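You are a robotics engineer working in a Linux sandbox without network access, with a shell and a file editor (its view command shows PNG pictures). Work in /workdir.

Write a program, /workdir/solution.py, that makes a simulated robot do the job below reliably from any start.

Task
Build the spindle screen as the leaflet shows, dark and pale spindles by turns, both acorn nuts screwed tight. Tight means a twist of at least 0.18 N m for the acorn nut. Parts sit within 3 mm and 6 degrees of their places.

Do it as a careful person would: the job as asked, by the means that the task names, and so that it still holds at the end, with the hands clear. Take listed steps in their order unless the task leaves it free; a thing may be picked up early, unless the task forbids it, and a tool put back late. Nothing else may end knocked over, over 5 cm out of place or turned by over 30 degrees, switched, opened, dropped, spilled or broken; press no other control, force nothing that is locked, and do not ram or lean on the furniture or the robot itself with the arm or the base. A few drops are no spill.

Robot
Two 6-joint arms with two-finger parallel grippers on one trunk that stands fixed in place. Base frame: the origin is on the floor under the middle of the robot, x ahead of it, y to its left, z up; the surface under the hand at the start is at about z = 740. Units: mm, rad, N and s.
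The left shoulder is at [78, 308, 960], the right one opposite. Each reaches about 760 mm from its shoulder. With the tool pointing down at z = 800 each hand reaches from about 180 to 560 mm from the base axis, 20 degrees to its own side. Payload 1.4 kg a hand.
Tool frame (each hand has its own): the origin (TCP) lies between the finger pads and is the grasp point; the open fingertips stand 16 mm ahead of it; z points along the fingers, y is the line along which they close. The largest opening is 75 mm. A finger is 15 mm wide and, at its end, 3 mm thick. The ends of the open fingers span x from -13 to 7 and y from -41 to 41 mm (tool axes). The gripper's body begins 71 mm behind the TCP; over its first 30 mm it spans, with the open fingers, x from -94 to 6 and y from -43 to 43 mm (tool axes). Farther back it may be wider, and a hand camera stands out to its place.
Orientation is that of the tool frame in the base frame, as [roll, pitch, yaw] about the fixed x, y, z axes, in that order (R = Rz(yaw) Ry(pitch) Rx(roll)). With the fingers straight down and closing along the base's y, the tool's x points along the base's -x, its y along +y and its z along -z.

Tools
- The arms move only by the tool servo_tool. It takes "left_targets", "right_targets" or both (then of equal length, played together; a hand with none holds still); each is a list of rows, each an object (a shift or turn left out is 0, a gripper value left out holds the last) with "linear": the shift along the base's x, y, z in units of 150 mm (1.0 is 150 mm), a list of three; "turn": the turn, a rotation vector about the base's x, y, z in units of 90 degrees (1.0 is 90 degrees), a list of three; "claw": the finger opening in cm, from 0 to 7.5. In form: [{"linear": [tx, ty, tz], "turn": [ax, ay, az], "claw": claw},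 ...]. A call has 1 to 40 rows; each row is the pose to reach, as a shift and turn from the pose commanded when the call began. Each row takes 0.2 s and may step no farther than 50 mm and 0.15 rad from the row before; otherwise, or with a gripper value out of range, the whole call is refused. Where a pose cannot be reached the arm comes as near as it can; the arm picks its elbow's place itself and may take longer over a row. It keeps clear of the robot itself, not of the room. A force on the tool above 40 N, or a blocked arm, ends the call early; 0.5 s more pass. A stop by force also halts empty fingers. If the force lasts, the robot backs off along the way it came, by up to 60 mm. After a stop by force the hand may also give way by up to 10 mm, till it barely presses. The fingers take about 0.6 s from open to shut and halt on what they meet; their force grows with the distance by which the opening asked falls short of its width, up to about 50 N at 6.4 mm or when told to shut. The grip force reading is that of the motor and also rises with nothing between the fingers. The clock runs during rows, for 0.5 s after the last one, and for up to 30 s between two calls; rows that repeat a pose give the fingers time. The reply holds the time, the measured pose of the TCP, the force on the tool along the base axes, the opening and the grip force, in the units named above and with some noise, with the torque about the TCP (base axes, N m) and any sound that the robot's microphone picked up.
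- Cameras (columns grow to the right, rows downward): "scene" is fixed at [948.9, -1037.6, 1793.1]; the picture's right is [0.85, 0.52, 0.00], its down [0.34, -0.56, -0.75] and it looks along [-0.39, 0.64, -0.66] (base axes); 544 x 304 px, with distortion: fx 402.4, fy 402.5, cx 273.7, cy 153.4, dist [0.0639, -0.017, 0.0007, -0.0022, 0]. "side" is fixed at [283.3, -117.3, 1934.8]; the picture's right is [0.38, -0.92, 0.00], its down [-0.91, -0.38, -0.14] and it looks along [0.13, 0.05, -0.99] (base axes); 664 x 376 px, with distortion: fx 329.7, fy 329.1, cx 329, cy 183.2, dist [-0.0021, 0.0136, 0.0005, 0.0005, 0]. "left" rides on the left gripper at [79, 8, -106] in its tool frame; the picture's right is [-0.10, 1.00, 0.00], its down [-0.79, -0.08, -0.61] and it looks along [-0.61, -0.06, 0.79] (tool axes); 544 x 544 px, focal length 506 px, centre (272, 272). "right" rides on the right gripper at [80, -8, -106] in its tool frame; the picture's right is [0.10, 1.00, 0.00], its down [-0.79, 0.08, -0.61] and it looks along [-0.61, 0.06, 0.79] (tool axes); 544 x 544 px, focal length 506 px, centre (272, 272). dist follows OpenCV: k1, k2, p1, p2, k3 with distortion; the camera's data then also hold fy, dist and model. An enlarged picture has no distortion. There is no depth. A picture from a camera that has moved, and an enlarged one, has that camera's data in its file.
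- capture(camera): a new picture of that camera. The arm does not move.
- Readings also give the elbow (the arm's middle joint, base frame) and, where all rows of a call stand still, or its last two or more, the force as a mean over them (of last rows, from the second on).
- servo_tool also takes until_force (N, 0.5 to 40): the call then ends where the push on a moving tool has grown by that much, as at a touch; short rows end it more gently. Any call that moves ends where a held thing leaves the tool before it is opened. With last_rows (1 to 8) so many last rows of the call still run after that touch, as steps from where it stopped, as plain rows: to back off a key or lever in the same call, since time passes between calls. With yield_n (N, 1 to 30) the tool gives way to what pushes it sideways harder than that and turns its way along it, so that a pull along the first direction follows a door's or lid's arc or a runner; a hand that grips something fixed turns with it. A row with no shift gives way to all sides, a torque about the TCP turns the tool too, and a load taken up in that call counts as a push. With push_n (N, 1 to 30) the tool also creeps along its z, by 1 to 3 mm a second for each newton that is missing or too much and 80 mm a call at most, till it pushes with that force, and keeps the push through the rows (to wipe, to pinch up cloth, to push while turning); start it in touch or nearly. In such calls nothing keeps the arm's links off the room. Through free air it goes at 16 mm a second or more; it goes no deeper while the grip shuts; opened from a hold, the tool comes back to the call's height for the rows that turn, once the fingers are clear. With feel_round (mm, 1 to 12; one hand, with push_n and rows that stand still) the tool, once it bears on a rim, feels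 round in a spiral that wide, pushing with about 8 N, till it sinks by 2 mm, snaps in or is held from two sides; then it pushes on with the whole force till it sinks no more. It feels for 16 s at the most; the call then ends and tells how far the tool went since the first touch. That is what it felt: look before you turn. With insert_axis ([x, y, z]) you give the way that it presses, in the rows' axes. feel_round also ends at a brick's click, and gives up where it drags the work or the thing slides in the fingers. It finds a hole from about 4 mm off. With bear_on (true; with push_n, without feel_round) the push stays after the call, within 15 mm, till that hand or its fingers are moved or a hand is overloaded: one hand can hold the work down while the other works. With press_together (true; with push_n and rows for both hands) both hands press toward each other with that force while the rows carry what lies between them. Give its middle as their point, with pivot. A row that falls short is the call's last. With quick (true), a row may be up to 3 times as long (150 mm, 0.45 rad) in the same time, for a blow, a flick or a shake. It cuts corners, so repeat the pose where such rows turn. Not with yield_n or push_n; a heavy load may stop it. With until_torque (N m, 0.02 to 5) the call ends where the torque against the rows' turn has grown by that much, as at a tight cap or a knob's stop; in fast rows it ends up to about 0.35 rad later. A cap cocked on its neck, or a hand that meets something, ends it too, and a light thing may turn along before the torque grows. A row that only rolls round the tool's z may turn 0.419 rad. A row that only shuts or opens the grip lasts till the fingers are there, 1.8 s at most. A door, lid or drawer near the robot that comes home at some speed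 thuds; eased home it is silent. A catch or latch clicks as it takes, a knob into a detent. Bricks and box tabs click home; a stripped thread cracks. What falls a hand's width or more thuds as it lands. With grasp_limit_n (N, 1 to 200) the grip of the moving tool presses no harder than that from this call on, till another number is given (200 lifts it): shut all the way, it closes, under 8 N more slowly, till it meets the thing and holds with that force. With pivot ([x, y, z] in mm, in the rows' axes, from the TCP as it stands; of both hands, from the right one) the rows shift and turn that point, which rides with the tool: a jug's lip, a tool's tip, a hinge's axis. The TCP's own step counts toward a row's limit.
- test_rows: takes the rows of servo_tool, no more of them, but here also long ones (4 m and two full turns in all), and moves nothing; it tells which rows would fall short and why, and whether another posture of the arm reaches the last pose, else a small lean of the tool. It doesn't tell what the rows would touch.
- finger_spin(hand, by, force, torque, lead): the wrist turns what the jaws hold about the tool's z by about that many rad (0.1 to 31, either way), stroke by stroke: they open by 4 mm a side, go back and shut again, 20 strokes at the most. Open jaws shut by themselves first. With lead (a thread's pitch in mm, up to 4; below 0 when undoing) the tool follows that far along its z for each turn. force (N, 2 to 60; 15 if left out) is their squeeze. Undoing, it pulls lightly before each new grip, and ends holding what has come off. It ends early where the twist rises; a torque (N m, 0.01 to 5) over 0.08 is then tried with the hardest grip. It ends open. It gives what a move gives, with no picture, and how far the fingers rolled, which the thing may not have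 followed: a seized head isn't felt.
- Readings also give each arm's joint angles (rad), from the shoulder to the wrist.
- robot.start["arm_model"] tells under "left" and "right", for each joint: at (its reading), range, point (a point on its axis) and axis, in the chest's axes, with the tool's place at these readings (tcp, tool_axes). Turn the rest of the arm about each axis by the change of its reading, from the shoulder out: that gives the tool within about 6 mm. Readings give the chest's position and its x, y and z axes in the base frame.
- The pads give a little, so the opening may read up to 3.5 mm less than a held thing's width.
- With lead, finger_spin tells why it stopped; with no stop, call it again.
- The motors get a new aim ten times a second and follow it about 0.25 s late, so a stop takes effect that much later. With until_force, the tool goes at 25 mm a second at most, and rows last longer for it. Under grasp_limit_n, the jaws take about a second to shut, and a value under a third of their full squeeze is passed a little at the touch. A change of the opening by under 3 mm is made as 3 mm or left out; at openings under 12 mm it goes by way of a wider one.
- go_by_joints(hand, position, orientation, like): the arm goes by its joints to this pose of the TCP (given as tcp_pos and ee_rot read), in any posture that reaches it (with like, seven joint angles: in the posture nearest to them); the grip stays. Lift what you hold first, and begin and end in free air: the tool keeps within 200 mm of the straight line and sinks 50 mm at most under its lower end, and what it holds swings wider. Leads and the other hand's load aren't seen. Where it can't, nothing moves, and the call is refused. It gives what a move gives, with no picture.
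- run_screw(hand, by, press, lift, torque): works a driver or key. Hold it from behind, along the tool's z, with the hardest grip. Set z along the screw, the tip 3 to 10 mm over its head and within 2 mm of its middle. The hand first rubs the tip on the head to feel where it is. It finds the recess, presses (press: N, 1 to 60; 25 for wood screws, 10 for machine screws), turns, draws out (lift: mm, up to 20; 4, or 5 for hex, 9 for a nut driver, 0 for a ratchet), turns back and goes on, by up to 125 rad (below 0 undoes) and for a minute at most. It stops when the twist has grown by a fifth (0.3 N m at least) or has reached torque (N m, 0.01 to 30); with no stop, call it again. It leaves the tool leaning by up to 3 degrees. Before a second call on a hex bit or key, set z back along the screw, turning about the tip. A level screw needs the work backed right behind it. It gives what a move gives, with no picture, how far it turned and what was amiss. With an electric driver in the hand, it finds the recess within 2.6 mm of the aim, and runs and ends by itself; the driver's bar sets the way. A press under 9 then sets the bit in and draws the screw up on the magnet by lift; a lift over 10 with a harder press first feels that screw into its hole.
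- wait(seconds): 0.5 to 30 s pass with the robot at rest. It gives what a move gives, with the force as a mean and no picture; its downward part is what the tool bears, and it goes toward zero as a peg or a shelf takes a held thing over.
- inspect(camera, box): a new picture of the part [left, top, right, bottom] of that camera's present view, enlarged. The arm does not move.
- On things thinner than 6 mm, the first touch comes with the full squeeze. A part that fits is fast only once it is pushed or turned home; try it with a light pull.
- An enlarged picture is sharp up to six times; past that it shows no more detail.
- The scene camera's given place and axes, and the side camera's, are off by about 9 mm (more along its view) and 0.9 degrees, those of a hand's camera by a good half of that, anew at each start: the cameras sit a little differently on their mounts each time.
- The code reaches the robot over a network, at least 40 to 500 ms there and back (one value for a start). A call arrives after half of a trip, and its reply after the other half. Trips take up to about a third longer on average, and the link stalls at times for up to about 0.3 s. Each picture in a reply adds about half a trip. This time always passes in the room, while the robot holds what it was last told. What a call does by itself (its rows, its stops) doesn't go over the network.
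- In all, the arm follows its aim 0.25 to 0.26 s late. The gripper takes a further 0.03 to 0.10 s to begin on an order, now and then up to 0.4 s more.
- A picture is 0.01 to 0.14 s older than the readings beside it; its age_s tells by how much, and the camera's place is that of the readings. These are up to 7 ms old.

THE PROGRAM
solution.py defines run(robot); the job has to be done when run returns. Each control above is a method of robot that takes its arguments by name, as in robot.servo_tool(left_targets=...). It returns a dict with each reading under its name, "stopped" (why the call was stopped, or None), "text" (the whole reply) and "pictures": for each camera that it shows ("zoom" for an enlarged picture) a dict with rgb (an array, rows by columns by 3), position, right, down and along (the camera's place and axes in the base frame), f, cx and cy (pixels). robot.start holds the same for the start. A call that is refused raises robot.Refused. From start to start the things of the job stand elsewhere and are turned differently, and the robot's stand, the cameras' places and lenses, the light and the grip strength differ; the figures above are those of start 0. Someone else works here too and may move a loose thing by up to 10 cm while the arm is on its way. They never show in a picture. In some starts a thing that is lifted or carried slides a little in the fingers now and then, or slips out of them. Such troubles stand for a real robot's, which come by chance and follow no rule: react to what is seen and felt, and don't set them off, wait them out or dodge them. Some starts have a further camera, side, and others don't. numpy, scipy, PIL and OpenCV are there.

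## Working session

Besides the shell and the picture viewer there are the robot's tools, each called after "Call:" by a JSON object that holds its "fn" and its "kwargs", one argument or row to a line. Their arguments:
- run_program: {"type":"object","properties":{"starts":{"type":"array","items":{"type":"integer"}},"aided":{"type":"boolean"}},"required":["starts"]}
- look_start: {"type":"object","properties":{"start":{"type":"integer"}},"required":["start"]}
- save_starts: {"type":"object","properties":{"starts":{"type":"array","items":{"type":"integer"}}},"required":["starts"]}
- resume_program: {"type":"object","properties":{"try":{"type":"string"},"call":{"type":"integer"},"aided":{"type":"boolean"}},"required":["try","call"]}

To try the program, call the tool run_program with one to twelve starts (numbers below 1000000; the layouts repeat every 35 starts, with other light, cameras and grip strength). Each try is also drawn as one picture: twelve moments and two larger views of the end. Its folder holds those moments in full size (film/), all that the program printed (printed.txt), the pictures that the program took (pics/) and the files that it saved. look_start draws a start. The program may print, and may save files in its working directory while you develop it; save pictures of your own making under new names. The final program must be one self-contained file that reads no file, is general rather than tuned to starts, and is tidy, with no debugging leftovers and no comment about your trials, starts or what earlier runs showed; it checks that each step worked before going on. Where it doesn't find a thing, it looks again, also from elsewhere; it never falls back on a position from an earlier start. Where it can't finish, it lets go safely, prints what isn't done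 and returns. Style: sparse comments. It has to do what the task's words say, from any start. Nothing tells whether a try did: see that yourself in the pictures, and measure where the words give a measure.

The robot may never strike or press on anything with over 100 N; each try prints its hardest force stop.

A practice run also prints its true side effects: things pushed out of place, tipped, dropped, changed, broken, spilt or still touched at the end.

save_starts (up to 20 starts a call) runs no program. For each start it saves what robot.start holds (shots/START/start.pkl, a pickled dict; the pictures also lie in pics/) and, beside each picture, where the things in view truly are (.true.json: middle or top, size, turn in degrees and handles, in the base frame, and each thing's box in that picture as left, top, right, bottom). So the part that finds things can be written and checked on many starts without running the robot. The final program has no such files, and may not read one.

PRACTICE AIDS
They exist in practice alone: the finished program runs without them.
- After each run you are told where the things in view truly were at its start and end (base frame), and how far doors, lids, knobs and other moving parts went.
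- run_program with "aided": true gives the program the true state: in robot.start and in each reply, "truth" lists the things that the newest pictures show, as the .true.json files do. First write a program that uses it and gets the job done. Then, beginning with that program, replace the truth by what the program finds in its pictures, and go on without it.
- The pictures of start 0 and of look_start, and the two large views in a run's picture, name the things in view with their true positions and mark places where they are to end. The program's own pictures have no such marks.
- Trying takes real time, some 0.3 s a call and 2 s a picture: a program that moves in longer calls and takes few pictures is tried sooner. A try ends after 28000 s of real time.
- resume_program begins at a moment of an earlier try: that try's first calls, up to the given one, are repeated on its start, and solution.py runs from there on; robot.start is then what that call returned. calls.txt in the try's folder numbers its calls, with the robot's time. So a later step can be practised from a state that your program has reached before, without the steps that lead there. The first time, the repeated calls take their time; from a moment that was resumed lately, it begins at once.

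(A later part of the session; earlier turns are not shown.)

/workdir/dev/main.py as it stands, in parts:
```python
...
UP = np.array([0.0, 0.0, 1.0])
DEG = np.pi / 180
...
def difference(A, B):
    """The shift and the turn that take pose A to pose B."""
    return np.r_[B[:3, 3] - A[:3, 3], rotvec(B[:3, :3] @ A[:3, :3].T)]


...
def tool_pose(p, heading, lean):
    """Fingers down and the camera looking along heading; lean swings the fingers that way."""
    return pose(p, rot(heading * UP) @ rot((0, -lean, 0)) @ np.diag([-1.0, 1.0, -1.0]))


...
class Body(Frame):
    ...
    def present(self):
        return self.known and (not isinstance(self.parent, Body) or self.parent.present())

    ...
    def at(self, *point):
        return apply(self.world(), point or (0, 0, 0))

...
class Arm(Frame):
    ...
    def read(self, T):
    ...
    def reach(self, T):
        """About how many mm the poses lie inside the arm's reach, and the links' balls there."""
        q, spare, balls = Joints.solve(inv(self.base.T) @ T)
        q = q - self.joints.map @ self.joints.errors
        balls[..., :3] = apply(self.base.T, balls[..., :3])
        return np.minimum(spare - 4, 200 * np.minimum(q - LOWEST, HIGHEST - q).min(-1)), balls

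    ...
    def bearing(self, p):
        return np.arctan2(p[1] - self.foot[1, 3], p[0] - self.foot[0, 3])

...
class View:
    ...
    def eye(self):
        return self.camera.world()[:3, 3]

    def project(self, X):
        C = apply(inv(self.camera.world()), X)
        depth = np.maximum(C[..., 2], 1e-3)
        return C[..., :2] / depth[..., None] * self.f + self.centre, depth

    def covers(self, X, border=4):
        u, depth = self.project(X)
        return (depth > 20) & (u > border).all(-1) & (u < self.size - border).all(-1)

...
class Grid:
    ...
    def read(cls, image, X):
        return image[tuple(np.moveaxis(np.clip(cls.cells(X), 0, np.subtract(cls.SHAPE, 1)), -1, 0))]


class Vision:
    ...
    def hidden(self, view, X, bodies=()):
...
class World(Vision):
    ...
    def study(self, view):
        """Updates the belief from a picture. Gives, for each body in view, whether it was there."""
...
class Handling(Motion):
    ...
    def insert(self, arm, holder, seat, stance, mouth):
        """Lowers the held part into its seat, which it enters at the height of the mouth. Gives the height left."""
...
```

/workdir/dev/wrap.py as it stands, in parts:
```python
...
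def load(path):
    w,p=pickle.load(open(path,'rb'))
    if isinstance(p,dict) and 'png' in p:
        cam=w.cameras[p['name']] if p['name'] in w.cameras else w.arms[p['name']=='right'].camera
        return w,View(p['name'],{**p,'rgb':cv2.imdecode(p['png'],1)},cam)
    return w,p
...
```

View /tmp/m.png

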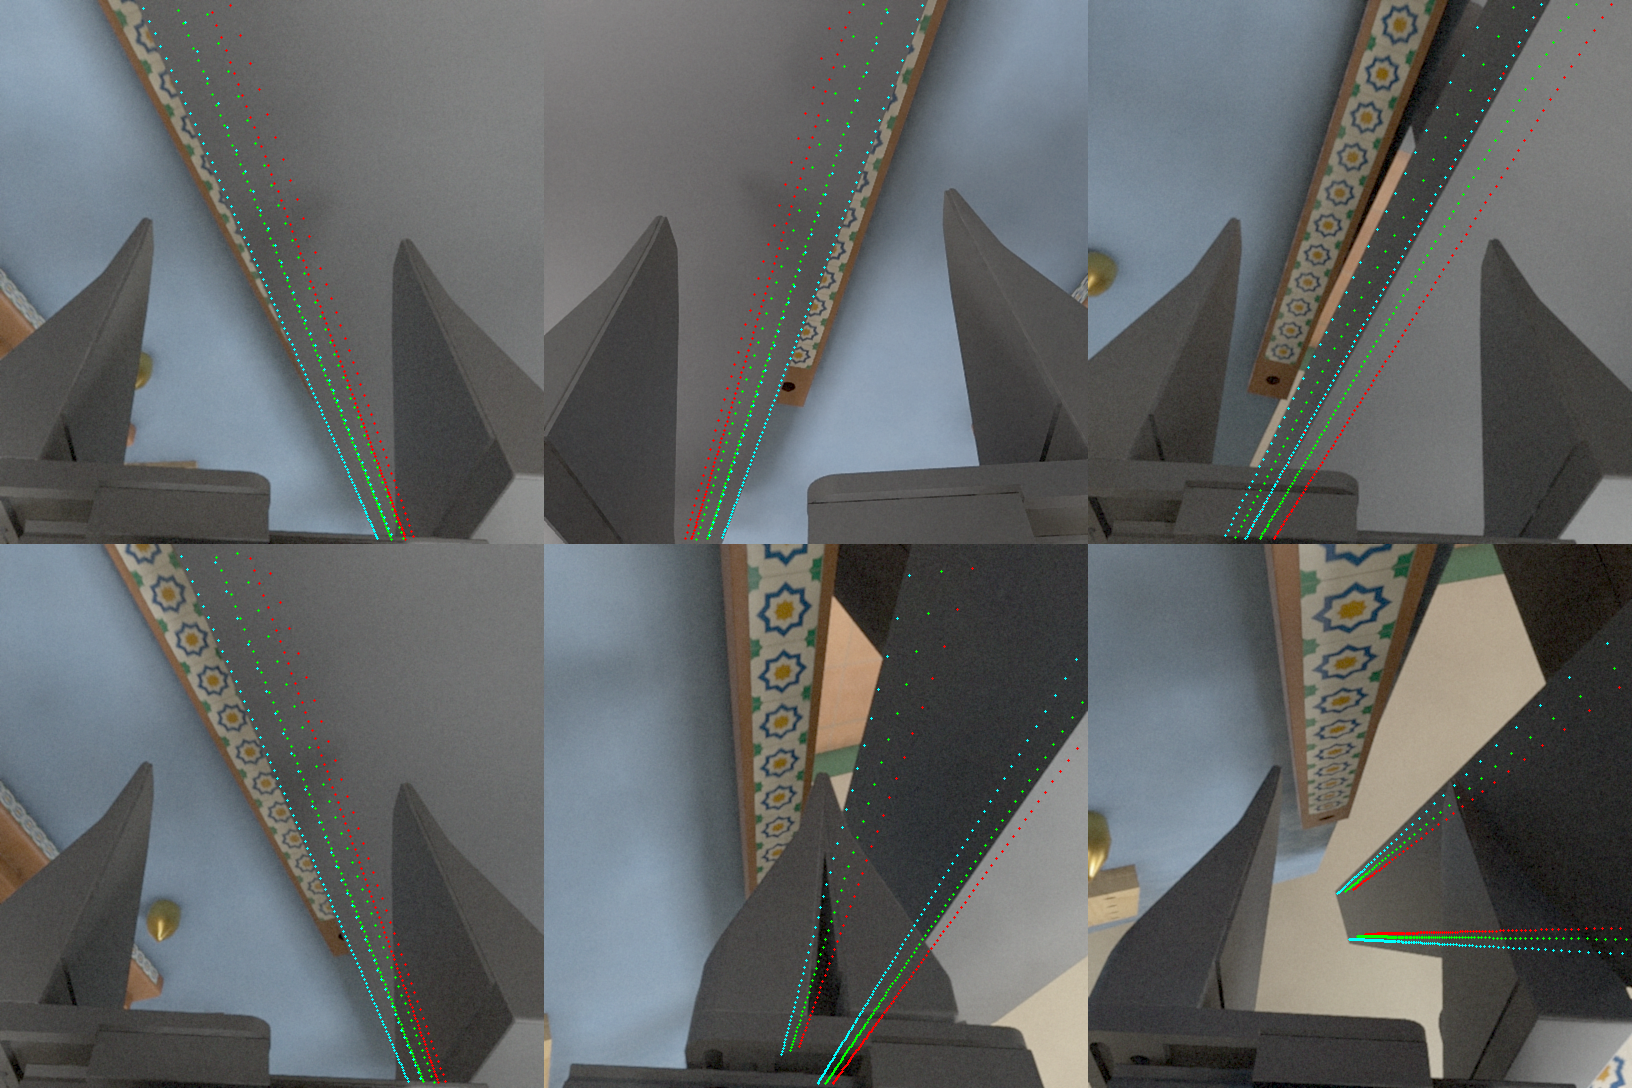

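```bash
cd /workdir; cat > /tmp/d3.py <<'E'
import sys; sys.path.insert(0,'/workdir/dev')
from wrap import *
for s in (0,15,11,26,16,33):
    w,n=pickle.load(open('runs/020_start%d/ck_18.pkl'%s,'rb'))
    print(s,[difference(a.foot,a.base.T)*[1,1,1,57,57,57] for a in w.arms],w.plinth.at())
E
python /tmp/d3.py
cat > dev/stats.py <<'E'
import sys,re,glob
rows=[]
for f in sys.argv[1:]:
    step=''; att=[]; out=[]
    L=open(f+'/log.txt').read().split('\n')
    for i,l in enumerate(L):
        m=re.match(r'\[(\d+) (\d+)s\] (.*)',l)
        if not m: continue
        t=m.group(3)
        if t.startswith('====='):
            if att: out.append(step+':'+','.join(att))
            step=t.split()[1]; att=[]
        m=re.match(r'\s+down (13|38|118|9)\.00 ([\d.]+) ([-\d.]+)',t)
        if m and 'in hand' in L[i-1]: att.append('%.1f'%float(m.group(2)))
        if t.startswith('MISSED') and att: att[-1]+='M'
        if 'SHAKE' in t and att: att[-1]+='s'
    if att: out.append(step+':'+','.join(att))
    print(f[5:],' '.join(out))
E
python dev/stats.py runs/020_*; awk '/===== 17/,/===== 18/' runs/020_start16/log.txt | cut -c1-130 | grep -v "pic.*bad \[\]" | head -120
```

```text
0 [array([-15.15,   1.76,   2.85,   0.13,  -0.42,   0.01]), array([10.86, -0.91, -3.5 ,  0.2 , -1.4 ,  0.09])] [401.06 -55.27 740.11]
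15 [array([-1.59, -2.19, -0.23, -0.04, -0.87, -0.07]), array([-8.18,  2.71,  1.66, -0.17, -1.25,  0.01])] [393.12 -64.85 740.1 ]
11 [array([ 1.74, -0.48,  1.61,  0.03, -0.35, -0.01]), array([-9.26, -2.07,  3.08, -0.09, -1.16,  0.05])] [419.18 -16.04 740.07]
26 [array([-6.86,  1.6 ,  1.53, -0.21, -0.73, -0.09]), array([-23.6 ,   4.36,   2.47,  -0.04,  -0.85,   0.2 ])] [409.83  69.61 740.05]
16 [array([ 3.12,  1.15, -2.15,  0.08, -1.29,  0.03]), array([ 1.89, -1.92,  0.85, -0.07, -0.99,  0.08])] [ 354.01 -110.59  740.1 ]
33 [array([ 2.37, -1.05, -0.21, -0.12, -0.92, -0.03]), array([15.96,  0.96, -0.25, -0.1 , -1.02,  0.03])] [389.95  54.69 740.11]
020_start0 2:1.2 3:1.2M,2.0,1.3 4:0.5 5:0.8 6:0.8 7:1.6,0.6 8:1.3 9:0.5 10:1.3,0.8 11:1.9,1.0 12:1.2 13:1.0 14:1.1 15:0.1 16:0.7 17:1.2 18:0.5 19:1.5,2.6,2.9,1.2M,1.4,0.7M,1.4,2.3,1.4,2.0,1.2
020_start11 2:1.0 3:0.4 4:1.8,0.8 5:0.6 6:0.6 7:0.6 8:0.5 9:0.9 10:0.7 11:0.7 12:1.1 13:0.2 14:1.6,0.9 15:0.8 16:1.0 17:0.7M,2.4,2.1,1.4 18:0.2 19:3.5,2.6,1.1M,1.4,1.5,1.2M,0.7M,2.3,1.0M,1.3,2.1,1.7,2.2,4.0,5.2,1.4,1.2M,1.0M,1.1M,1.4,2.8,1.1M,3.6,3.8,3.2,2.3,1.5,0.3M,0.4M,2.6,0.9M,1.7,0.8M,1.1M,0.2M
020_start15 2:0.3 3:0.6 4:0.4 5:0.9 6:0.9 7:1.0 8:0.5 9:1.1s 10:1.2 11:0.8 12:0.8 13:0.2 14:0.7 15:1.0 16:0.5 17:1.0 18:1.0 19:1.4,0.4M,0.7M,3.3,2.2,1.4,1.2M,1.0M,0.8M,0.1M,1.7,0.6M,1.4,2.1,1.1M,3.4,2.6,2.0,1.2M,1.0M,1.3M,1.1M,3.6,4.1,1.4,2.5,2.3,1.9,0.8M,0.8M,3.3,1.5,1.7
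020_start16 2:1.1 3:1.9,1.6,1.3,0.6 4:1.7,1.9,0.7 5:1.0 6:0.9 7:0.6 8:0.8 9:2.2,1.5 10:0.1 11:0.1 12:1.3,0.4 13:0.9 14:0.7 15:1.4,1.2 16:0.5 17:1.7,1.9,1.7,2.2,2.7,2.3,2.0,1.8,2.8,1.6ssss 18:0.9 19:0.6M,1.9,3.7,0.8M,3.8,2.0,3.3,3.7,3.5,2.9,1.0ssss
020_start26 2:0.4 3:0.4 4:2.0,1.2 5:0.8 6:1.3M,0.4 7:0.7 8:2.9,0.9 9:2.8,0.7 10:0.1 11:1.1 12:1.1 13:0.6 14:1.2 15:0.9 16:0.7 17:2.7,2.4,3.0,1.4 18:0.3
020_start33 2:1.1 3:0.6 4:1.0 5:1.4,1.3,0.2 6:1.6,1.2 7:0.2 8:0.3 9:1.1 10:1.0 11:2.0,1.0 12:0.7 13:0.1 14:1.7,0.4 15:0.8 16:0.5 17:0.7 18:0.9 19:0.9M,2.6,1.0M,1.5,1.1M,2.3,2.0,2.8,2.4,2.6,2.0,1.6,4.6,5.0,2.4,3.7,2.0,0.2M,1.5,2.9,0.5M,1.3,0.9
[627 984s] ===== 17 the inlaid rail
[627 984s] plan inlaid rail 10.80 ('right', [0.17, 0.0, -0.98, 0.0, -0.0, 21.0])
[630 990s] seen True 0.57 [-0.1 -0.2 -0. ] [-0. -0. -0.]
[632 992s] seen True 0.59 [-0.3 -0.3 -0. ] [-0. -0. -0.]
[634 994s] settled 1.08 [0.4 0.4 0.9] [0.1 0.3 0.4]
[635 996s] opening 33.60 [-2.1  2.2  1. ]
[639 999s] lifted [ 0.2 -0.9 24.9] [ 0.   0.2 -0. ] [ 0.  -0.3 -3.7] 33.60
[651 1035s] in hand [-0.3 -0.2 -0.2] [ 0.5 -0.3  0. ] doubt 0.45
[652 1037s]    down 48.00 4.21 49.66 [-1.4 -1.3 -2. ]
[653 1038s]    down 43.00 1.82 43.57 [ 3.   1.8 -0.9]
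[654 1038s] in hand [-0.   0.1  0.1] [ 0.  0. -0.] doubt 0.54
[655 1039s]    down 38.00 1.73 36.99 [5.2 3.1 0.4]
[656 1040s]    down 54.00 3.53 54.53 [-2.5 -1.2 -3.4]
[659 1044s] in hand [-0.1 -0.1 -0. ] [0.2 0.1 0. ] doubt 0.62
[660 1045s]    down 48.00 2.17 47.12 [4.9 2.5 0.2]
[661 1046s]    down 43.00 1.00 44.20 [0.5 0.8 0.4]
[662 1046s] in hand [-0.  0.  0.] [ 0.  -0.1 -0. ] doubt 0.62
[663 1047s]    down 38.00 1.89 36.14 [ 4.   3.3 -0.3]
[664 1049s]    down 54.00 1.15 53.10 [-1.3 -0.8 -3.6]
[667 1051s] in hand [-0.  -0.1 -0. ] [0.1 0.1 0. ] doubt 0.62
[668 1052s]    down 48.00 2.60 49.37 [ 4.5  3.9 -0.4]
[669 1053s]    down 43.00 1.23 43.41 [2.9 3.  0.5]
[670 1053s] in hand [-0.1  0.   0.1] [ 0.  -0.1 -0. ] doubt 0.60
[671 1055s]    down 38.00 1.69 38.51 [2.1 1.  0.1]
[672 1056s]    down 54.00 1.86 51.20 [-0.9 -0.7 -3.1]
[675 1058s] in hand [-0.3 -0.1 -0. ] [ 0.1 -0.1  0. ] doubt 0.59
[676 1060s]    down 48.00 0.75 49.05 [2.2 2.5 1. ]
[677 1060s]    down 43.00 0.71 43.52 [ 1.5  0.7 -0.3]
[678 1060s] in hand [-0.  0.  0.] [ 0.  0. -0.] doubt 0.57
[679 1062s]    down 38.00 2.20 39.48 [-0.2  0.3 -0.7]
[680 1063s]    down 54.00 3.45 53.39 [-4.8 -2.9 -4.2]
[681 1063s]   pic 152 right study 0.2s jump 0.2 0.2 n 3 bad ['nut']
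[683 1067s] in hand [ 0.   0.1 -0. ] [-0.4 -0.1  0.1] doubt 0.57
[684 1068s]    down 48.00 1.55 46.01 [5.  3.3 1.1]
[685 1069s]    down 43.00 1.13 43.73 [2.5 1.2 0.5]
[686 1069s] in hand [-0.   0.   0.1] [0.  0.1 0. ] doubt 0.58
[687 1071s]    down 38.00 2.68 37.24 [4.7 2.6 0.8]
[688 1072s]    down 54.00 2.03 54.51 [-2.9 -1.1 -2.6]
[688 1072s] TROUBLE Trouble('the inlaid rail does not go in')
[692 1081s]   pic 155 right study 0.2s jump 0.4 0.2 n 3 bad ['nut']
[697 1093s] in hand [-0.   0.1 -0. ] [-0.1  0.1 -0. ] doubt 0.45
[698 1094s]    down 48.00 0.73 47.11 [3.7 1.4 1. ]
[699 1095s]    down 43.00 0.30 43.20 [2.2 2.2 0.9]
[700 1095s] in hand [-0.  -0.1  0.1] [ 0.  -0.   0.1] doubt 0.58
[701 1096s]    down 38.00 2.26 37.80 [4.5 4.4 0.5]
[702 1097s]    down 54.00 2.35 53.72 [-4.8 -2.1 -3.7]
[703 1097s]   pic 159 right study 0.2s jump 0.3 0.1 n 3 bad ['nut']
[705 1100s] in hand [ 0.  -0.  -0.1] [ 0.1  0.1 -0. ] doubt 0.62
[706 1102s]    down 48.00 0.92 48.98 [ 0.1 -0.9  0.7]
[707 1103s]    down 43.00 1.20 43.34 [ 0.6 -0.3 -0.2]
[708 1103s] in hand [ 0. -0.  0.] [ 0. -0.  0.] doubt 0.60
[709 1104s]    down 38.00 1.97 36.56 [2.6 1.  0.6]
[710 1106s]    down 54.00 3.00 54.91 [-4.9 -3.3 -3.6]
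[713 1108s] in hand [ 0.2 -0.1 -0.1] [ 0.  -0.1  0. ] doubt 0.61
[714 1109s]    down 48.00 1.46 46.30 [5.  3.  0.7]
[715 1110s]    down 43.00 0.18 44.74 [3.5 1.9 0.7]
[716 1110s] in hand [-0.  0.  0.] [ 0.  0. -0.] doubt 0.59
[717 1111s]    down 38.00 1.75 36.96 [4.4 2.6 0.1]
[718 1112s]    down 54.00 2.56 54.67 [-3.7 -3.8 -2.8]
[721 1115s] in hand [ 0. -0. -0.] [0. 0. 0.] doubt 0.61
[722 1117s]    down 48.00 1.30 46.48 [3.3 2.3 0.2]
[723 1118s]    down 43.00 1.14 43.24 [3.9 3.  0.6]
[724 1118s] in hand [-0.  0.  0.] [ 0. -0. -0.] doubt 0.60
[725 1119s]    down 38.00 2.77 38.26 [4.2 2.5 0.1]
[726 1120s]    down 54.00 0.93 50.88 [ 0.2  1.  -3.8]
[729 1124s] in hand [-0.6  0.2  0.1] [-0.6 -0.   0.1] doubt 0.56
[730 1125s]    down 48.00 1.99 50.13 [3.6 2.  1.3]
[731 1126s]    down 43.00 0.34 45.01 [ 1.3  0.9 -0.2]
[732 1126s] in hand [0. 0. 0.] [ 0.  0. -0.] doubt 0.55
[733 1127s]    down 38.00 1.56 36.95 [3.2 1.5 0.9]
[734 1128s]    push 1.99 32.15 [ 0.6  2.3 -0.6]
[735 1129s]    push 0.91 30.11 [ 2.5  1.5 -0.2]
[736 1130s]    home 1.32 26.52 [2.2 1.  0. ]
[737 1131s]    home 1.25 23.31 [1.8 2.4 0.2]
[738 1132s]    home 1.32 18.80 [2.5 1.6 0.5]
[739 1133s]    home 1.31 15.58 [-0.3 -0.6  0.4]
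[740 1134s]    home 1.76 11.59 [-1.   0.3  0.1]
[741 1135s]    home 0.96 7.38 [-0.3 -0.2 -0.1]
[742 1136s]    home 1.80 4.00 [2.1 2.7 4.9]
[743 1137s]    home 1.96 2.79 [ 2.8  3.  11.6]
[744 1141s]    SHAKE 0.39 2.76 [ 0.3 -0.6 11.9]
[745 1146s]    SHAKE 1.02 2.86 [0.6 0.4 9.1]
[746 1150s]    SHAKE 0.94 2.44 [-1.6 -3.4  8.2]
[747 1154s]    SHAKE 0.52 2.36 [-1.6 -0.7 10.5]
[756 1172s] lies 2.36 [True, True] [ 0.2 -0.3  0.1] [-0.4  0.  -0. ]
[756 1172s] CHECKPOINT 18 756
[756 1172s] ===== 18 the first nut
```

```bash
cd /workdir; for a in "15 29 51" "15 664 715" "26 640 690" "11 396 420" "33 681 700"; do set -- $a; echo "### $1"; awk -v a=$2 -v b=$3 '{n=substr($1,2)+0; if(n>=a&&n<=b) print}' runs/020_start$1/log.txt | cut -c1-125 | grep -v "pic.*bad \[\]"; done
```

```text
### 15
[32 99s] seen True 0.39 [ 0.4 -0.  -0. ] [ 0. -0. -0.]
[34 101s] seen True 0.32 [ 0.8 -0.2 -0. ] [-0. -0.  0.]
[36 104s] settled 0.85 [-0.5 -0.7 -0.2] [-0.  -0.1  0.3]
[37 105s] opening 33.60 [-1.6  1.2  0. ]
[41 109s] lifted [ 0.7 -0.9 23.6] [0.1 0.1 0. ] [ 0.  -0.3 -3.8] 33.60
[41 109s] STOW inlaid rail [296. 260.] 90.00 36.57
[42 112s] !! servo_tool stopped in row 6 (left hand): the held thing left the tool; the commanded pose is now the measured on
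[42 112s] TROUBLE Trouble('the inlaid rail slipped out of the fingers')
[44 119s] MISSING inlaid rail [306.4 176.5 764. ]
[50 130s] FOUND inlaid rail [294.8 122.9 740. ] True
[50 130s] MOVE [599.9  81.5] 178.52 [436.  -76.8] -150.32 1
[50 130s] plan inlaid rail 9.17 ('left', [-0.17, 0.0, -0.98, 0.0, 0.0, 21.0])
### 15
[667 1102s] seen True 0.43 [-0.  0. -0.] [0. 0. 0.]
[669 1104s] seen True 0.48 [-0.2  0.2 -0. ] [0. 0. 0.]
[670 1106s] settled 0.70 [-0.2  0.1 -0.7] [ 0.1  0.3 -0.4]
[671 1108s] opening 25.50 [-2.4 -0.9  2.8]
[675 1112s] !! servo_tool stopped in row 3 (left hand): the held thing left the tool; the commanded pose is now the measured 
[675 1112s] TROUBLE Trouble('the nut slipped out of the fingers')
[678 1126s] MISSING nut [434.4 389.7 768.8]
[683 1132s] FOUND nut [435.6 389.9 740. ] True
[683 1132s] plan nut 10.23 ('left', [0.15, 0.09, -0.98, 0.0, 0.0, 21.0])
[686 1137s] seen True 0.40 [ 0.1  0.1 -0. ] [0. 0. 0.]
[688 1139s] seen True 0.35 [ 0.2  0.2 -0. ] [0. 0. 0.]
[689 1140s] settled 0.78 [ 0.  -0.5  0.6] [-0.3  0.2 -0.2]
[690 1142s] opening 24.90 [-4.5 -2.8  3. ]
[694 1145s] TROUBLE Trouble('the nut slipped out of the fingers')
[695 1146s] !! servo_tool stopped in row 1 (left hand): the held thing left the tool; the commanded pose is now the measured 
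[695 1146s] TROUBLE Trouble("the left arm can't get clear")
[696 1151s] MISSING nut [436.  390.6 768.7]
[701 1158s] FOUND nut [438.  392.4 740. ] True
[701 1158s] plan nut 10.57 ('left', [0.17, -0.0, -0.98, 0.0, 0.0, 21.0])
[704 1162s] seen True 0.39 [ 0.1  0.1 -0. ] [0. 0. 0.]
[706 1164s] seen True 0.36 [ 0.1  0.1 -0. ] [0. 0. 0.]
[710 1169s] settled 1.15 [0.4 0.1 1.1] [0.  0.3 0.4]
[711 1170s] opening 25.80 [-1.9 -0.5 -0.4]
[715 1174s] lifted [-1.  -0.  23.6] [-0.1  0.3 -0.1] [ 0.6  0.5 -3.1] 25.80
### 26
[640 1128s] in hand [ 0.  -0.1 -0.1] [-0.  -0.1  0.1] doubt 0.87
[641 1130s]    down 38.00 2.44 41.22 [4.  2.2 8.5]
[642 1131s]    down 54.00 4.70 53.76 [-7.8 -4.  -4.6]
[645 1134s] in hand [-4.4 10.  -1.6] [-0.6 -0.2  0.1] doubt 1.41
[646 1136s]    down 54.00 4.44 55.04 [-9.1 -4.4 -4. ]
[647 1137s]    down 54.00 1.44 52.84 [-8.9 -5.6 -4.3]
[648 1138s]    down 48.00 1.46 49.92 [-1.5 -0.8  0.4]
[649 1139s]    down 43.00 1.39 42.99 [2.9 2.1 3.5]
[650 1139s]   pic 135 right study 0.6s jump 0.1 0.1 n 2 bad ['inlaid rail', 'dark rack']
[650 1139s] in hand [ 0. -0. -0.] [-0.  0.  0.] doubt 1.50
[650 1139s] TROUBLE Trouble('the inlaid rail has moved in the fingers')
[650 1139s] STOW inlaid rail [288.  60.] 90.00 38.95
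[653 1148s]   pic 136 right study 0.7s jump 1.4 0.3 n 5 bad ['plinth', 'inlaid rail', 'dark spindle']
[654 1150s]    down 18 3.70 16.59 [ 0.5 -0.9  1. ]
[655 1151s]    down 9 2.54 12.16 [-2.7 -5.4  9.4]
[656 1152s] set down 2.79 11.60 [-2.1 -4.9 15.3]
[665 1180s] plan inlaid rail 8.67 ('left', [-0.5, 0.0, -0.87, 0.0, 0.0, 21.0])
[668 1185s] seen True 0.65 [ 0.1 -0.3 -0. ] [ 0. -0.  0.]
[670 1187s] seen True 0.69 [ 0.  -0.3 -0. ] [ 0. -0.  0.]
[674 1192s] settled 1.08 [-0.7  0.7  0.4] [ 0.9 -0.1  0.1]
[675 1193s] opening 33.60 [ 1.6 -1.6 -0.5]
[679 1197s] !! servo_tool stopped in row 3 (left hand): the held thing left the tool; the commanded pose is now the measured 
[679 1197s] TROUBLE Trouble('the inlaid rail slipped out of the fingers')
[681 1208s] MISSING inlaid rail [297.8  57.1 765.4]
[687 1220s] FOUND inlaid rail [300.6  57.3 740. ] True
[687 1220s] plan inlaid rail 7.33 ('left', [-0.64, 0.0, -0.77, 0.0, 0.0, 21.0])
[690 1226s] seen True 0.51 [ 0. -0. -0.] [-0. -0. -0.]
### 11
[396 662s]    home 0.91 0.23 [ 0.2 -0.4  1.9]
[397 663s]    home 2.39 -1.12 [-2.5 -2.1  7. ]
[401 667s] stands -1.12 True [-0.1 -0.3  0.1] 0.92
[401 667s] CHECKPOINT 12 401
[401 667s] ===== 12 spindle 3 of the upper row
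[401 667s] plan pale spindle 11.75 ('right', [0.0, 0.5, -0.87, 0.0, 0.0, 44.0])
[404 677s] seen True 0.38 [-0. -0.  0.] [0. 0. 0.]
[406 679s]   pic 87 right study 0.4s jump 0.5 0.1 n 2 bad ['pale spindle']
[406 679s] seen False 0.49 [ 0.2 -0.1  0. ] [0. 0. 0.]
[406 679s] TROUBLE Trouble('the pale spindle is not where it was')
[412 693s] plan pale spindle 11.44 ('right', [0.0, 0.34, -0.94, 0.0, 0.0, 44.0])
[415 698s] seen True 0.31 [ 0.   0.1 -0. ] [0. 0. 0.]
[417 700s] seen True 0.32 [ 0.1 -0.  -0. ] [0. 0. 0.]
[419 703s] settled 1.20 [-0.9  0.7 -0.2] [ 0.1 -0.1  0.2]
[420 704s] opening 14.70 [-3.5  0.7  0.7]
### 33
[681 1273s] lies -1.20 [True, True] [ 0.3 -0.4  0. ] [-0.5  0.1 -0. ]
[681 1273s] CHECKPOINT 18 681
[681 1273s] ===== 18 the first nut
[681 1273s] plan nut 10.42 ('right', [0.12, -0.12, -0.98, 0.0, 0.0, 21.0])
[685 1286s] seen True 0.48 [-0.3 -0.  -0. ] [0. 0. 0.]
[687 1289s] seen True 0.74 [ 23.7 -66.7   0. ] [0. 0. 0.]
[687 1289s] TROUBLE Trouble('the nut has been moved')
[690 1303s] plan nut 10.97 ('right', [0.15, 0.09, -0.98, 0.0, 0.0, 21.0])
[692 1308s] seen True 0.37 [-0.3  0.4  0. ] [0. 0. 0.]
[694 1311s] seen True 0.30 [-0.3  0.4  0. ] [0. 0. 0.]
[698 1317s] settled 0.69 [-0.6 -0.1  0.4] [ 0.1 -0.   0.1]
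[699 1318s] opening 25.00 [ 0.9 -2.  -0.4]
```

```bash
cd /workdir; cat > /tmp/d2.py <<'E'
import sys; sys.path.insert(0,'/workdir/dev')
from wrap import *
ims=[]
for run,g in (('0',-2),('15',-11),('26',-8),('16',0),('33',6),('11',7)):
    best=[]
    for n in range(1,14):
        w,v=load('runs/020_start%s/ov/%03d.pkl'%(run,n))
        if v.name in('left','right'):
            X=np.array([(160,y,851) for y in range(-430,431,4)],float); best.append((v.covers(X).sum(),n))
    n=max(best)[1]
    w,v=load('runs/020_start%s/ov/%03d.pkl'%(run,n)); w.study(v); im=(255*(v.rgb/255.)**0.6).astype(np.uint8).copy()
    print(n,v.eye())
    for x,col in((150,(255,0,0)),(160,(0,255,0)),(170,(0,255,255))):
        for z in (797,851):
            X=np.array([(x+g,y,z) for y in range(-430,431,4 if z==851 else 12)],float)
            for p in v.project(X[v.covers(X)])[0]: cv2.circle(im,(int(p[0]),int(p[1])),1,col,-1)
    ims.append(im)
cv2.imwrite('/tmp/m.png',np.vstack([np.hstack(ims[:3]),np.hstack(ims[3:])])[...,::-1])
E
python /tmp/d2.py
```

```text
9 [ 275.55 -154.23 1000.48]
5 [323.72 131.32 997.55]
6 [478.11 224.42 911.35]
9 [ 276.79 -150.83 1000.73]
9 [ 281.69 -147.59 1001.45]
9 [ 279.02 -159.23 1005.8 ]
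```

View /tmp/m.png

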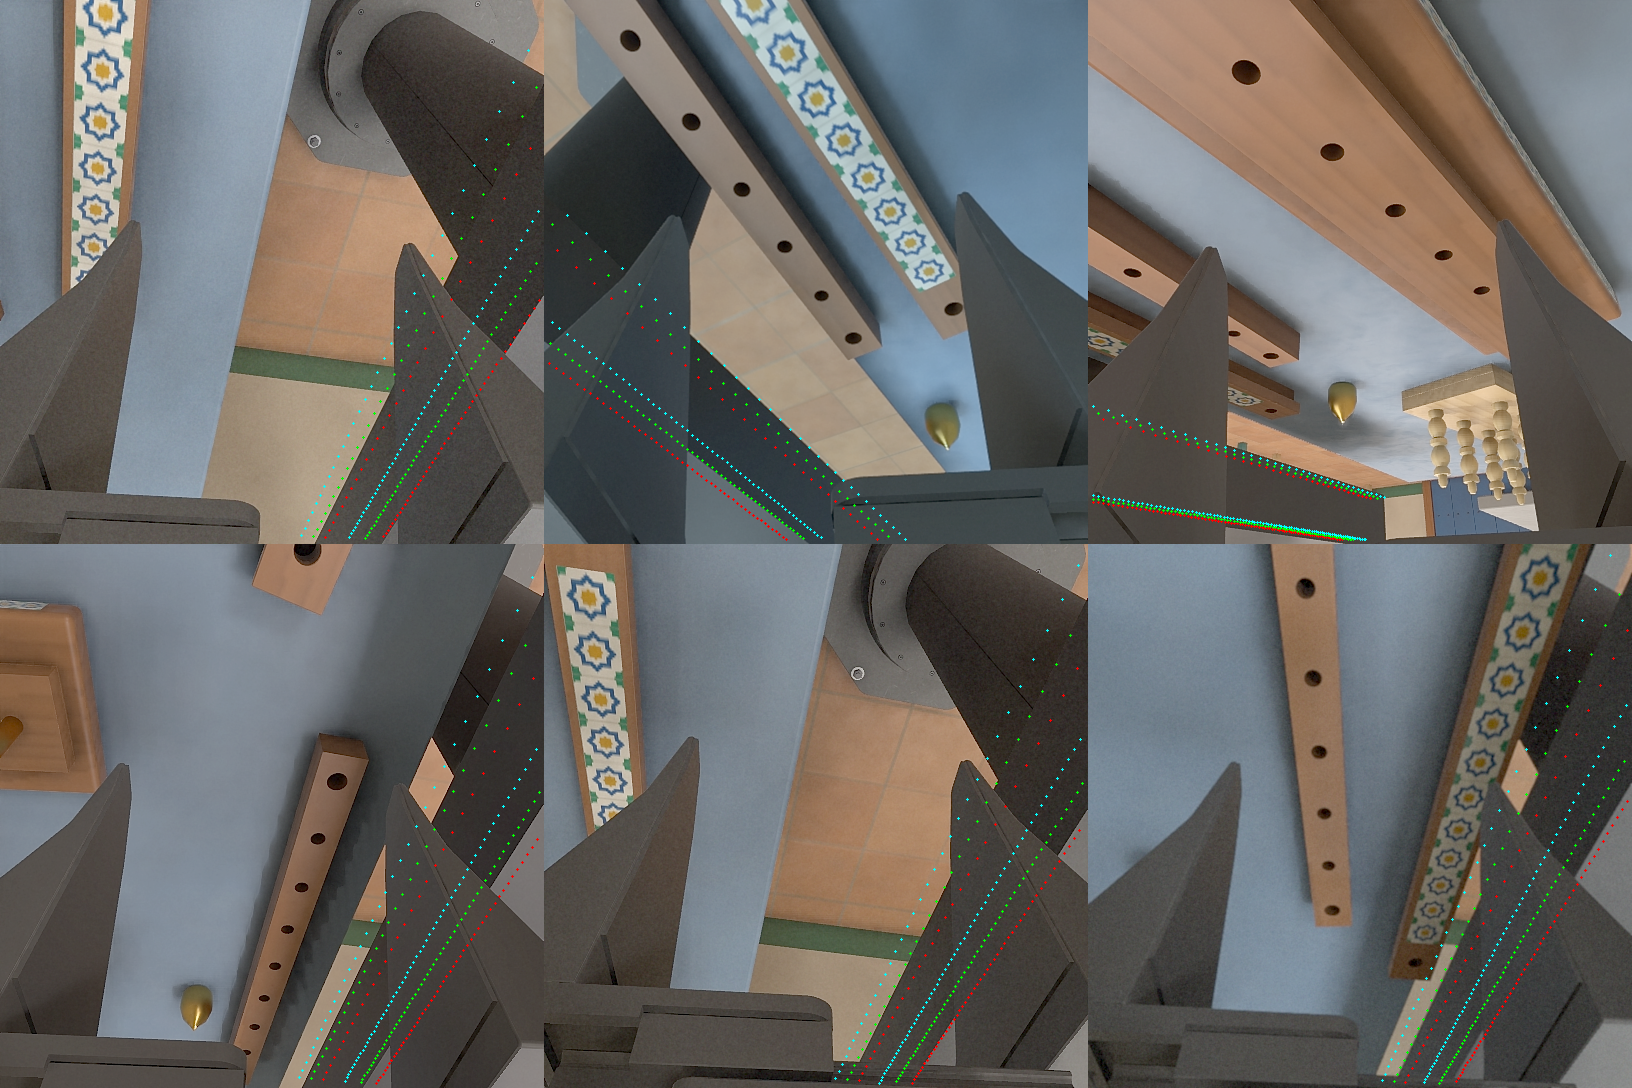

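```bash
cd /workdir; cat > /tmp/d4.py <<'E'
import sys; sys.path.insert(0,'/workdir/dev')
from wrap import *
TR={0:403,15:404,11:412,26:418,16:354,33:384}; ims=[]
xs=np.arange(135,190,1.); zs=np.arange(785,865,1.)
for s in TR:
    acc=np.zeros((len(xs),len(zs))); cnt=0
    for f in sorted(glob.glob('runs/020_start%d/ov/*.pkl'%s))[45:150]:
        w,v=load(f)
        if v.name not in('left','right'): continue
        g=w.plinth.at()[0]-TR[s]
        ys=np.arange(-400,401,8.); X=np.array([(160+g,y,820) for y in ys]); k=v.covers(X,30)
        if k.sum()<15: continue
        k[k]=~w.hidden(v,X[k]+(30,0,0),[b for b in w.bodies if b.present()])
        if k.sum()<15: continue
        w.study(v)
        G=cv2.GaussianBlur(v.rgb.astype(np.float32),(0,0),1); G=np.hypot(cv2.Sobel(G,5,1,0),cv2.Sobel(G,5,0,1)).mean(2); G=G/(G+15)
        P=np.array(np.meshgrid(xs+g,ys[k],zs,indexing='ij')).transpose(1,2,3,0); u=np.clip(v.project(P)[0],0,543).astype(int)
        acc+=G[u[...,1],u[...,0]].mean(1); cnt+=1
    acc/=max(cnt,1); lo=acc[:,:35]; hi=acc[:,45:]
    i,j=np.unravel_index(lo.argmax(),lo.shape); a,b=np.unravel_index(hi.argmax(),hi.shape)
    print(s,cnt,'low',xs[i],zs[j],'high',xs[a],zs[45+b],flush=True)
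    ims.append(cv2.resize(np.uint8(255*(acc-acc.min())/(np.ptp(acc)+1e-9)).T[::-1],None,fx=5,fy=5))
cv2.imwrite('/tmp/m.png',np.hstack(ims))
E
python /tmp/d4.py
```

```text
0 2 low 179.0 819.0 high 188.0 830.0
15 6 low 171.0 797.0 high 166.0 856.0
11 20 low 177.0 803.0 high 162.0 857.0
26 12 low 179.0 793.0 high 162.0 856.0
16 4 low 159.0 793.0 high 166.0 861.0
33 1 low 155.0 788.0 high 149.0 847.0
```

```bash
cd /workdir; awk '{n=substr($1,2)+0; if(n>=765&&n<=784) print}' runs/020_start26/log.txt | cut -c1-330; grep -E "^(78[0-3]) " runs/020_start26/calls.txt | cut -c1-200; cat > /tmp/d5.py <<'E'
import sys; sys.path.insert(0,'/workdir/dev')
from wrap import *
import glob
f=sorted(glob.glob('runs/020_start26/ov/*.pkl'))[-1]; w,v=load(f); print(f)
arm=w.arms[1]; p=w.plinth.at(-168,0,201); print(p,arm.lag*[1,1,1,57,57,57],np.degrees(arm.joints.map@arm.joints.errors))
for lean in (10,20,30,40):
  for rise in (-7,0,25,45):
    hs=arm.bearing(p)+np.arange(115,-116,-15)*DEG
    T=np.array([tool_pose(p+(22+4*lean*DEG+rise)*UP,h,lean*DEG) for h in hs])
    print(lean,rise,arm.reach(T)[0].round().astype(int))
E
python /tmp/d5.py
```

```text
[765 1350s]   pic 162 right study 0.2s jump 0.1 0.1 n 16 bad []
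[765 1350s] in hand [-0.1 -0.1  0.1] [ 0.   0.2 -0. ] doubt 0.29
[766 1351s]    down 25.00 1.72 23.26 [-2.2  1.5 -1.1]
[767 1352s]    down 19.00 1.12 18.49 [ 2.4 -3.6  1.4]
[768 1353s]    down 14.00 0.99 13.15 [ 4.1 -4.1  1.7]
[769 1353s]   pic 163 left study 0.4s jump 0.3 0.0 n 3 bad []
[769 1353s] in hand [ 0. -0. -0.] [ 0.1  0.1 -0.1] doubt 0.39
[770 1355s]    down 9.00 0.29 11.05 [ 0.5 -1.5  0.7]
[771 1356s]    push 1.00 5.58 [ 3.7 -4.9  1.5]
[772 1357s]    push 0.72 2.48 [ 3.9 -4.   2. ]
[773 1358s]    home 1.09 0.09 [ 2.9 -5.2  3.9]
[774 1359s]    home 0.97 -0.94 [ 1.1 -1.9  8. ]
[775 1360s] on rod -0.94
[777 1364s] SCREW 20.00 32
[782 1382s] !! servo_tool None ['right hand out of reach, approached as far as the arm can: row 15 (row 15: joint 4 at its end (1 is at the shoulder); short by 4.0 mm and 0.035 rad)', "right joints allow a turn about the tool's z of: [0.0, -0.524]"]
[782 1382s] TROUBLE Trouble('the right arm was stopped on its way')
[784 1391s] SCREW 20.00 31
780 1377.5 s servo_tool
781 1378.7 s servo_tool
782 1382.5 s servo_tool
783 1388.0 s servo_tool
runs/020_start26/ov/163.pkl
[433.61 -95.83 941.04] [-1.91  0.28  2.58 -0.18 -0.25 -1.27] [ 0.47  0.34  0.23 -3.66  1.73  0.35]
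10 -7 [-20 -11  -2   6  14  21  24  24  24  24  24  19  11   3  -6 -14]
10 0 [-26 -18  -9   0   7  14  19  21  21  21  17  12   5  -4 -12 -21]
10 25 [-54 -46 -37 -29 -21 -14  -9  -7  -6  -7 -11 -16 -24 -32 -40 -49]
10 45 [-88 -81 -73 -65 -58 -52 -48 -45 -45 -46 -49 -54 -60 -68 -76 -83]
20 -7 [-62 -33  -4  24  44  52  58  61  62  60  56  49  39  13 -15 -44]
20 0 [-71 -40 -11  17  41  49  54  58  59  57  52  46  33   7 -22 -52]
20 25 [-116  -76  -39   -8   19   35   41   44   45   43   39   32    9  -19  -52  -97]
20 45 [-122 -108  -73  -32   -3   20   29   32   33   31   27   12  -13  -46  -98 -113]
30 -7 [-123  -62   -9   38   65   81   94  101  102   98   89   75   57   20  -28  -87]
30 0 [-126  -72  -16   32   61   77   90   97   98   95   85   71   54   14  -36 -108]
30 25 [-134 -114  -44    9   47   63   75   82   84   80   71   57   36  -10  -69 -121]
30 45 [-140 -120  -78  -12   34   51   63   70   72   68   59   46   17  -33 -105 -128]
40 -7 [-145 -119  -19   49   85  111  130  141  144  138  124  102   74   23  -48 -129]
40 0 [-147 -122  -26   43   82  108  127  137  140  134  120   98   70   18  -56 -132]
40 25 [-155 -130  -54   22   68   93  112  122  125  119  105   84   56   -5  -98 -140]
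40 45 [-162 -137  -89    3   56   81   99  110  112  106   93   72   43  -26 -117 -146]
```

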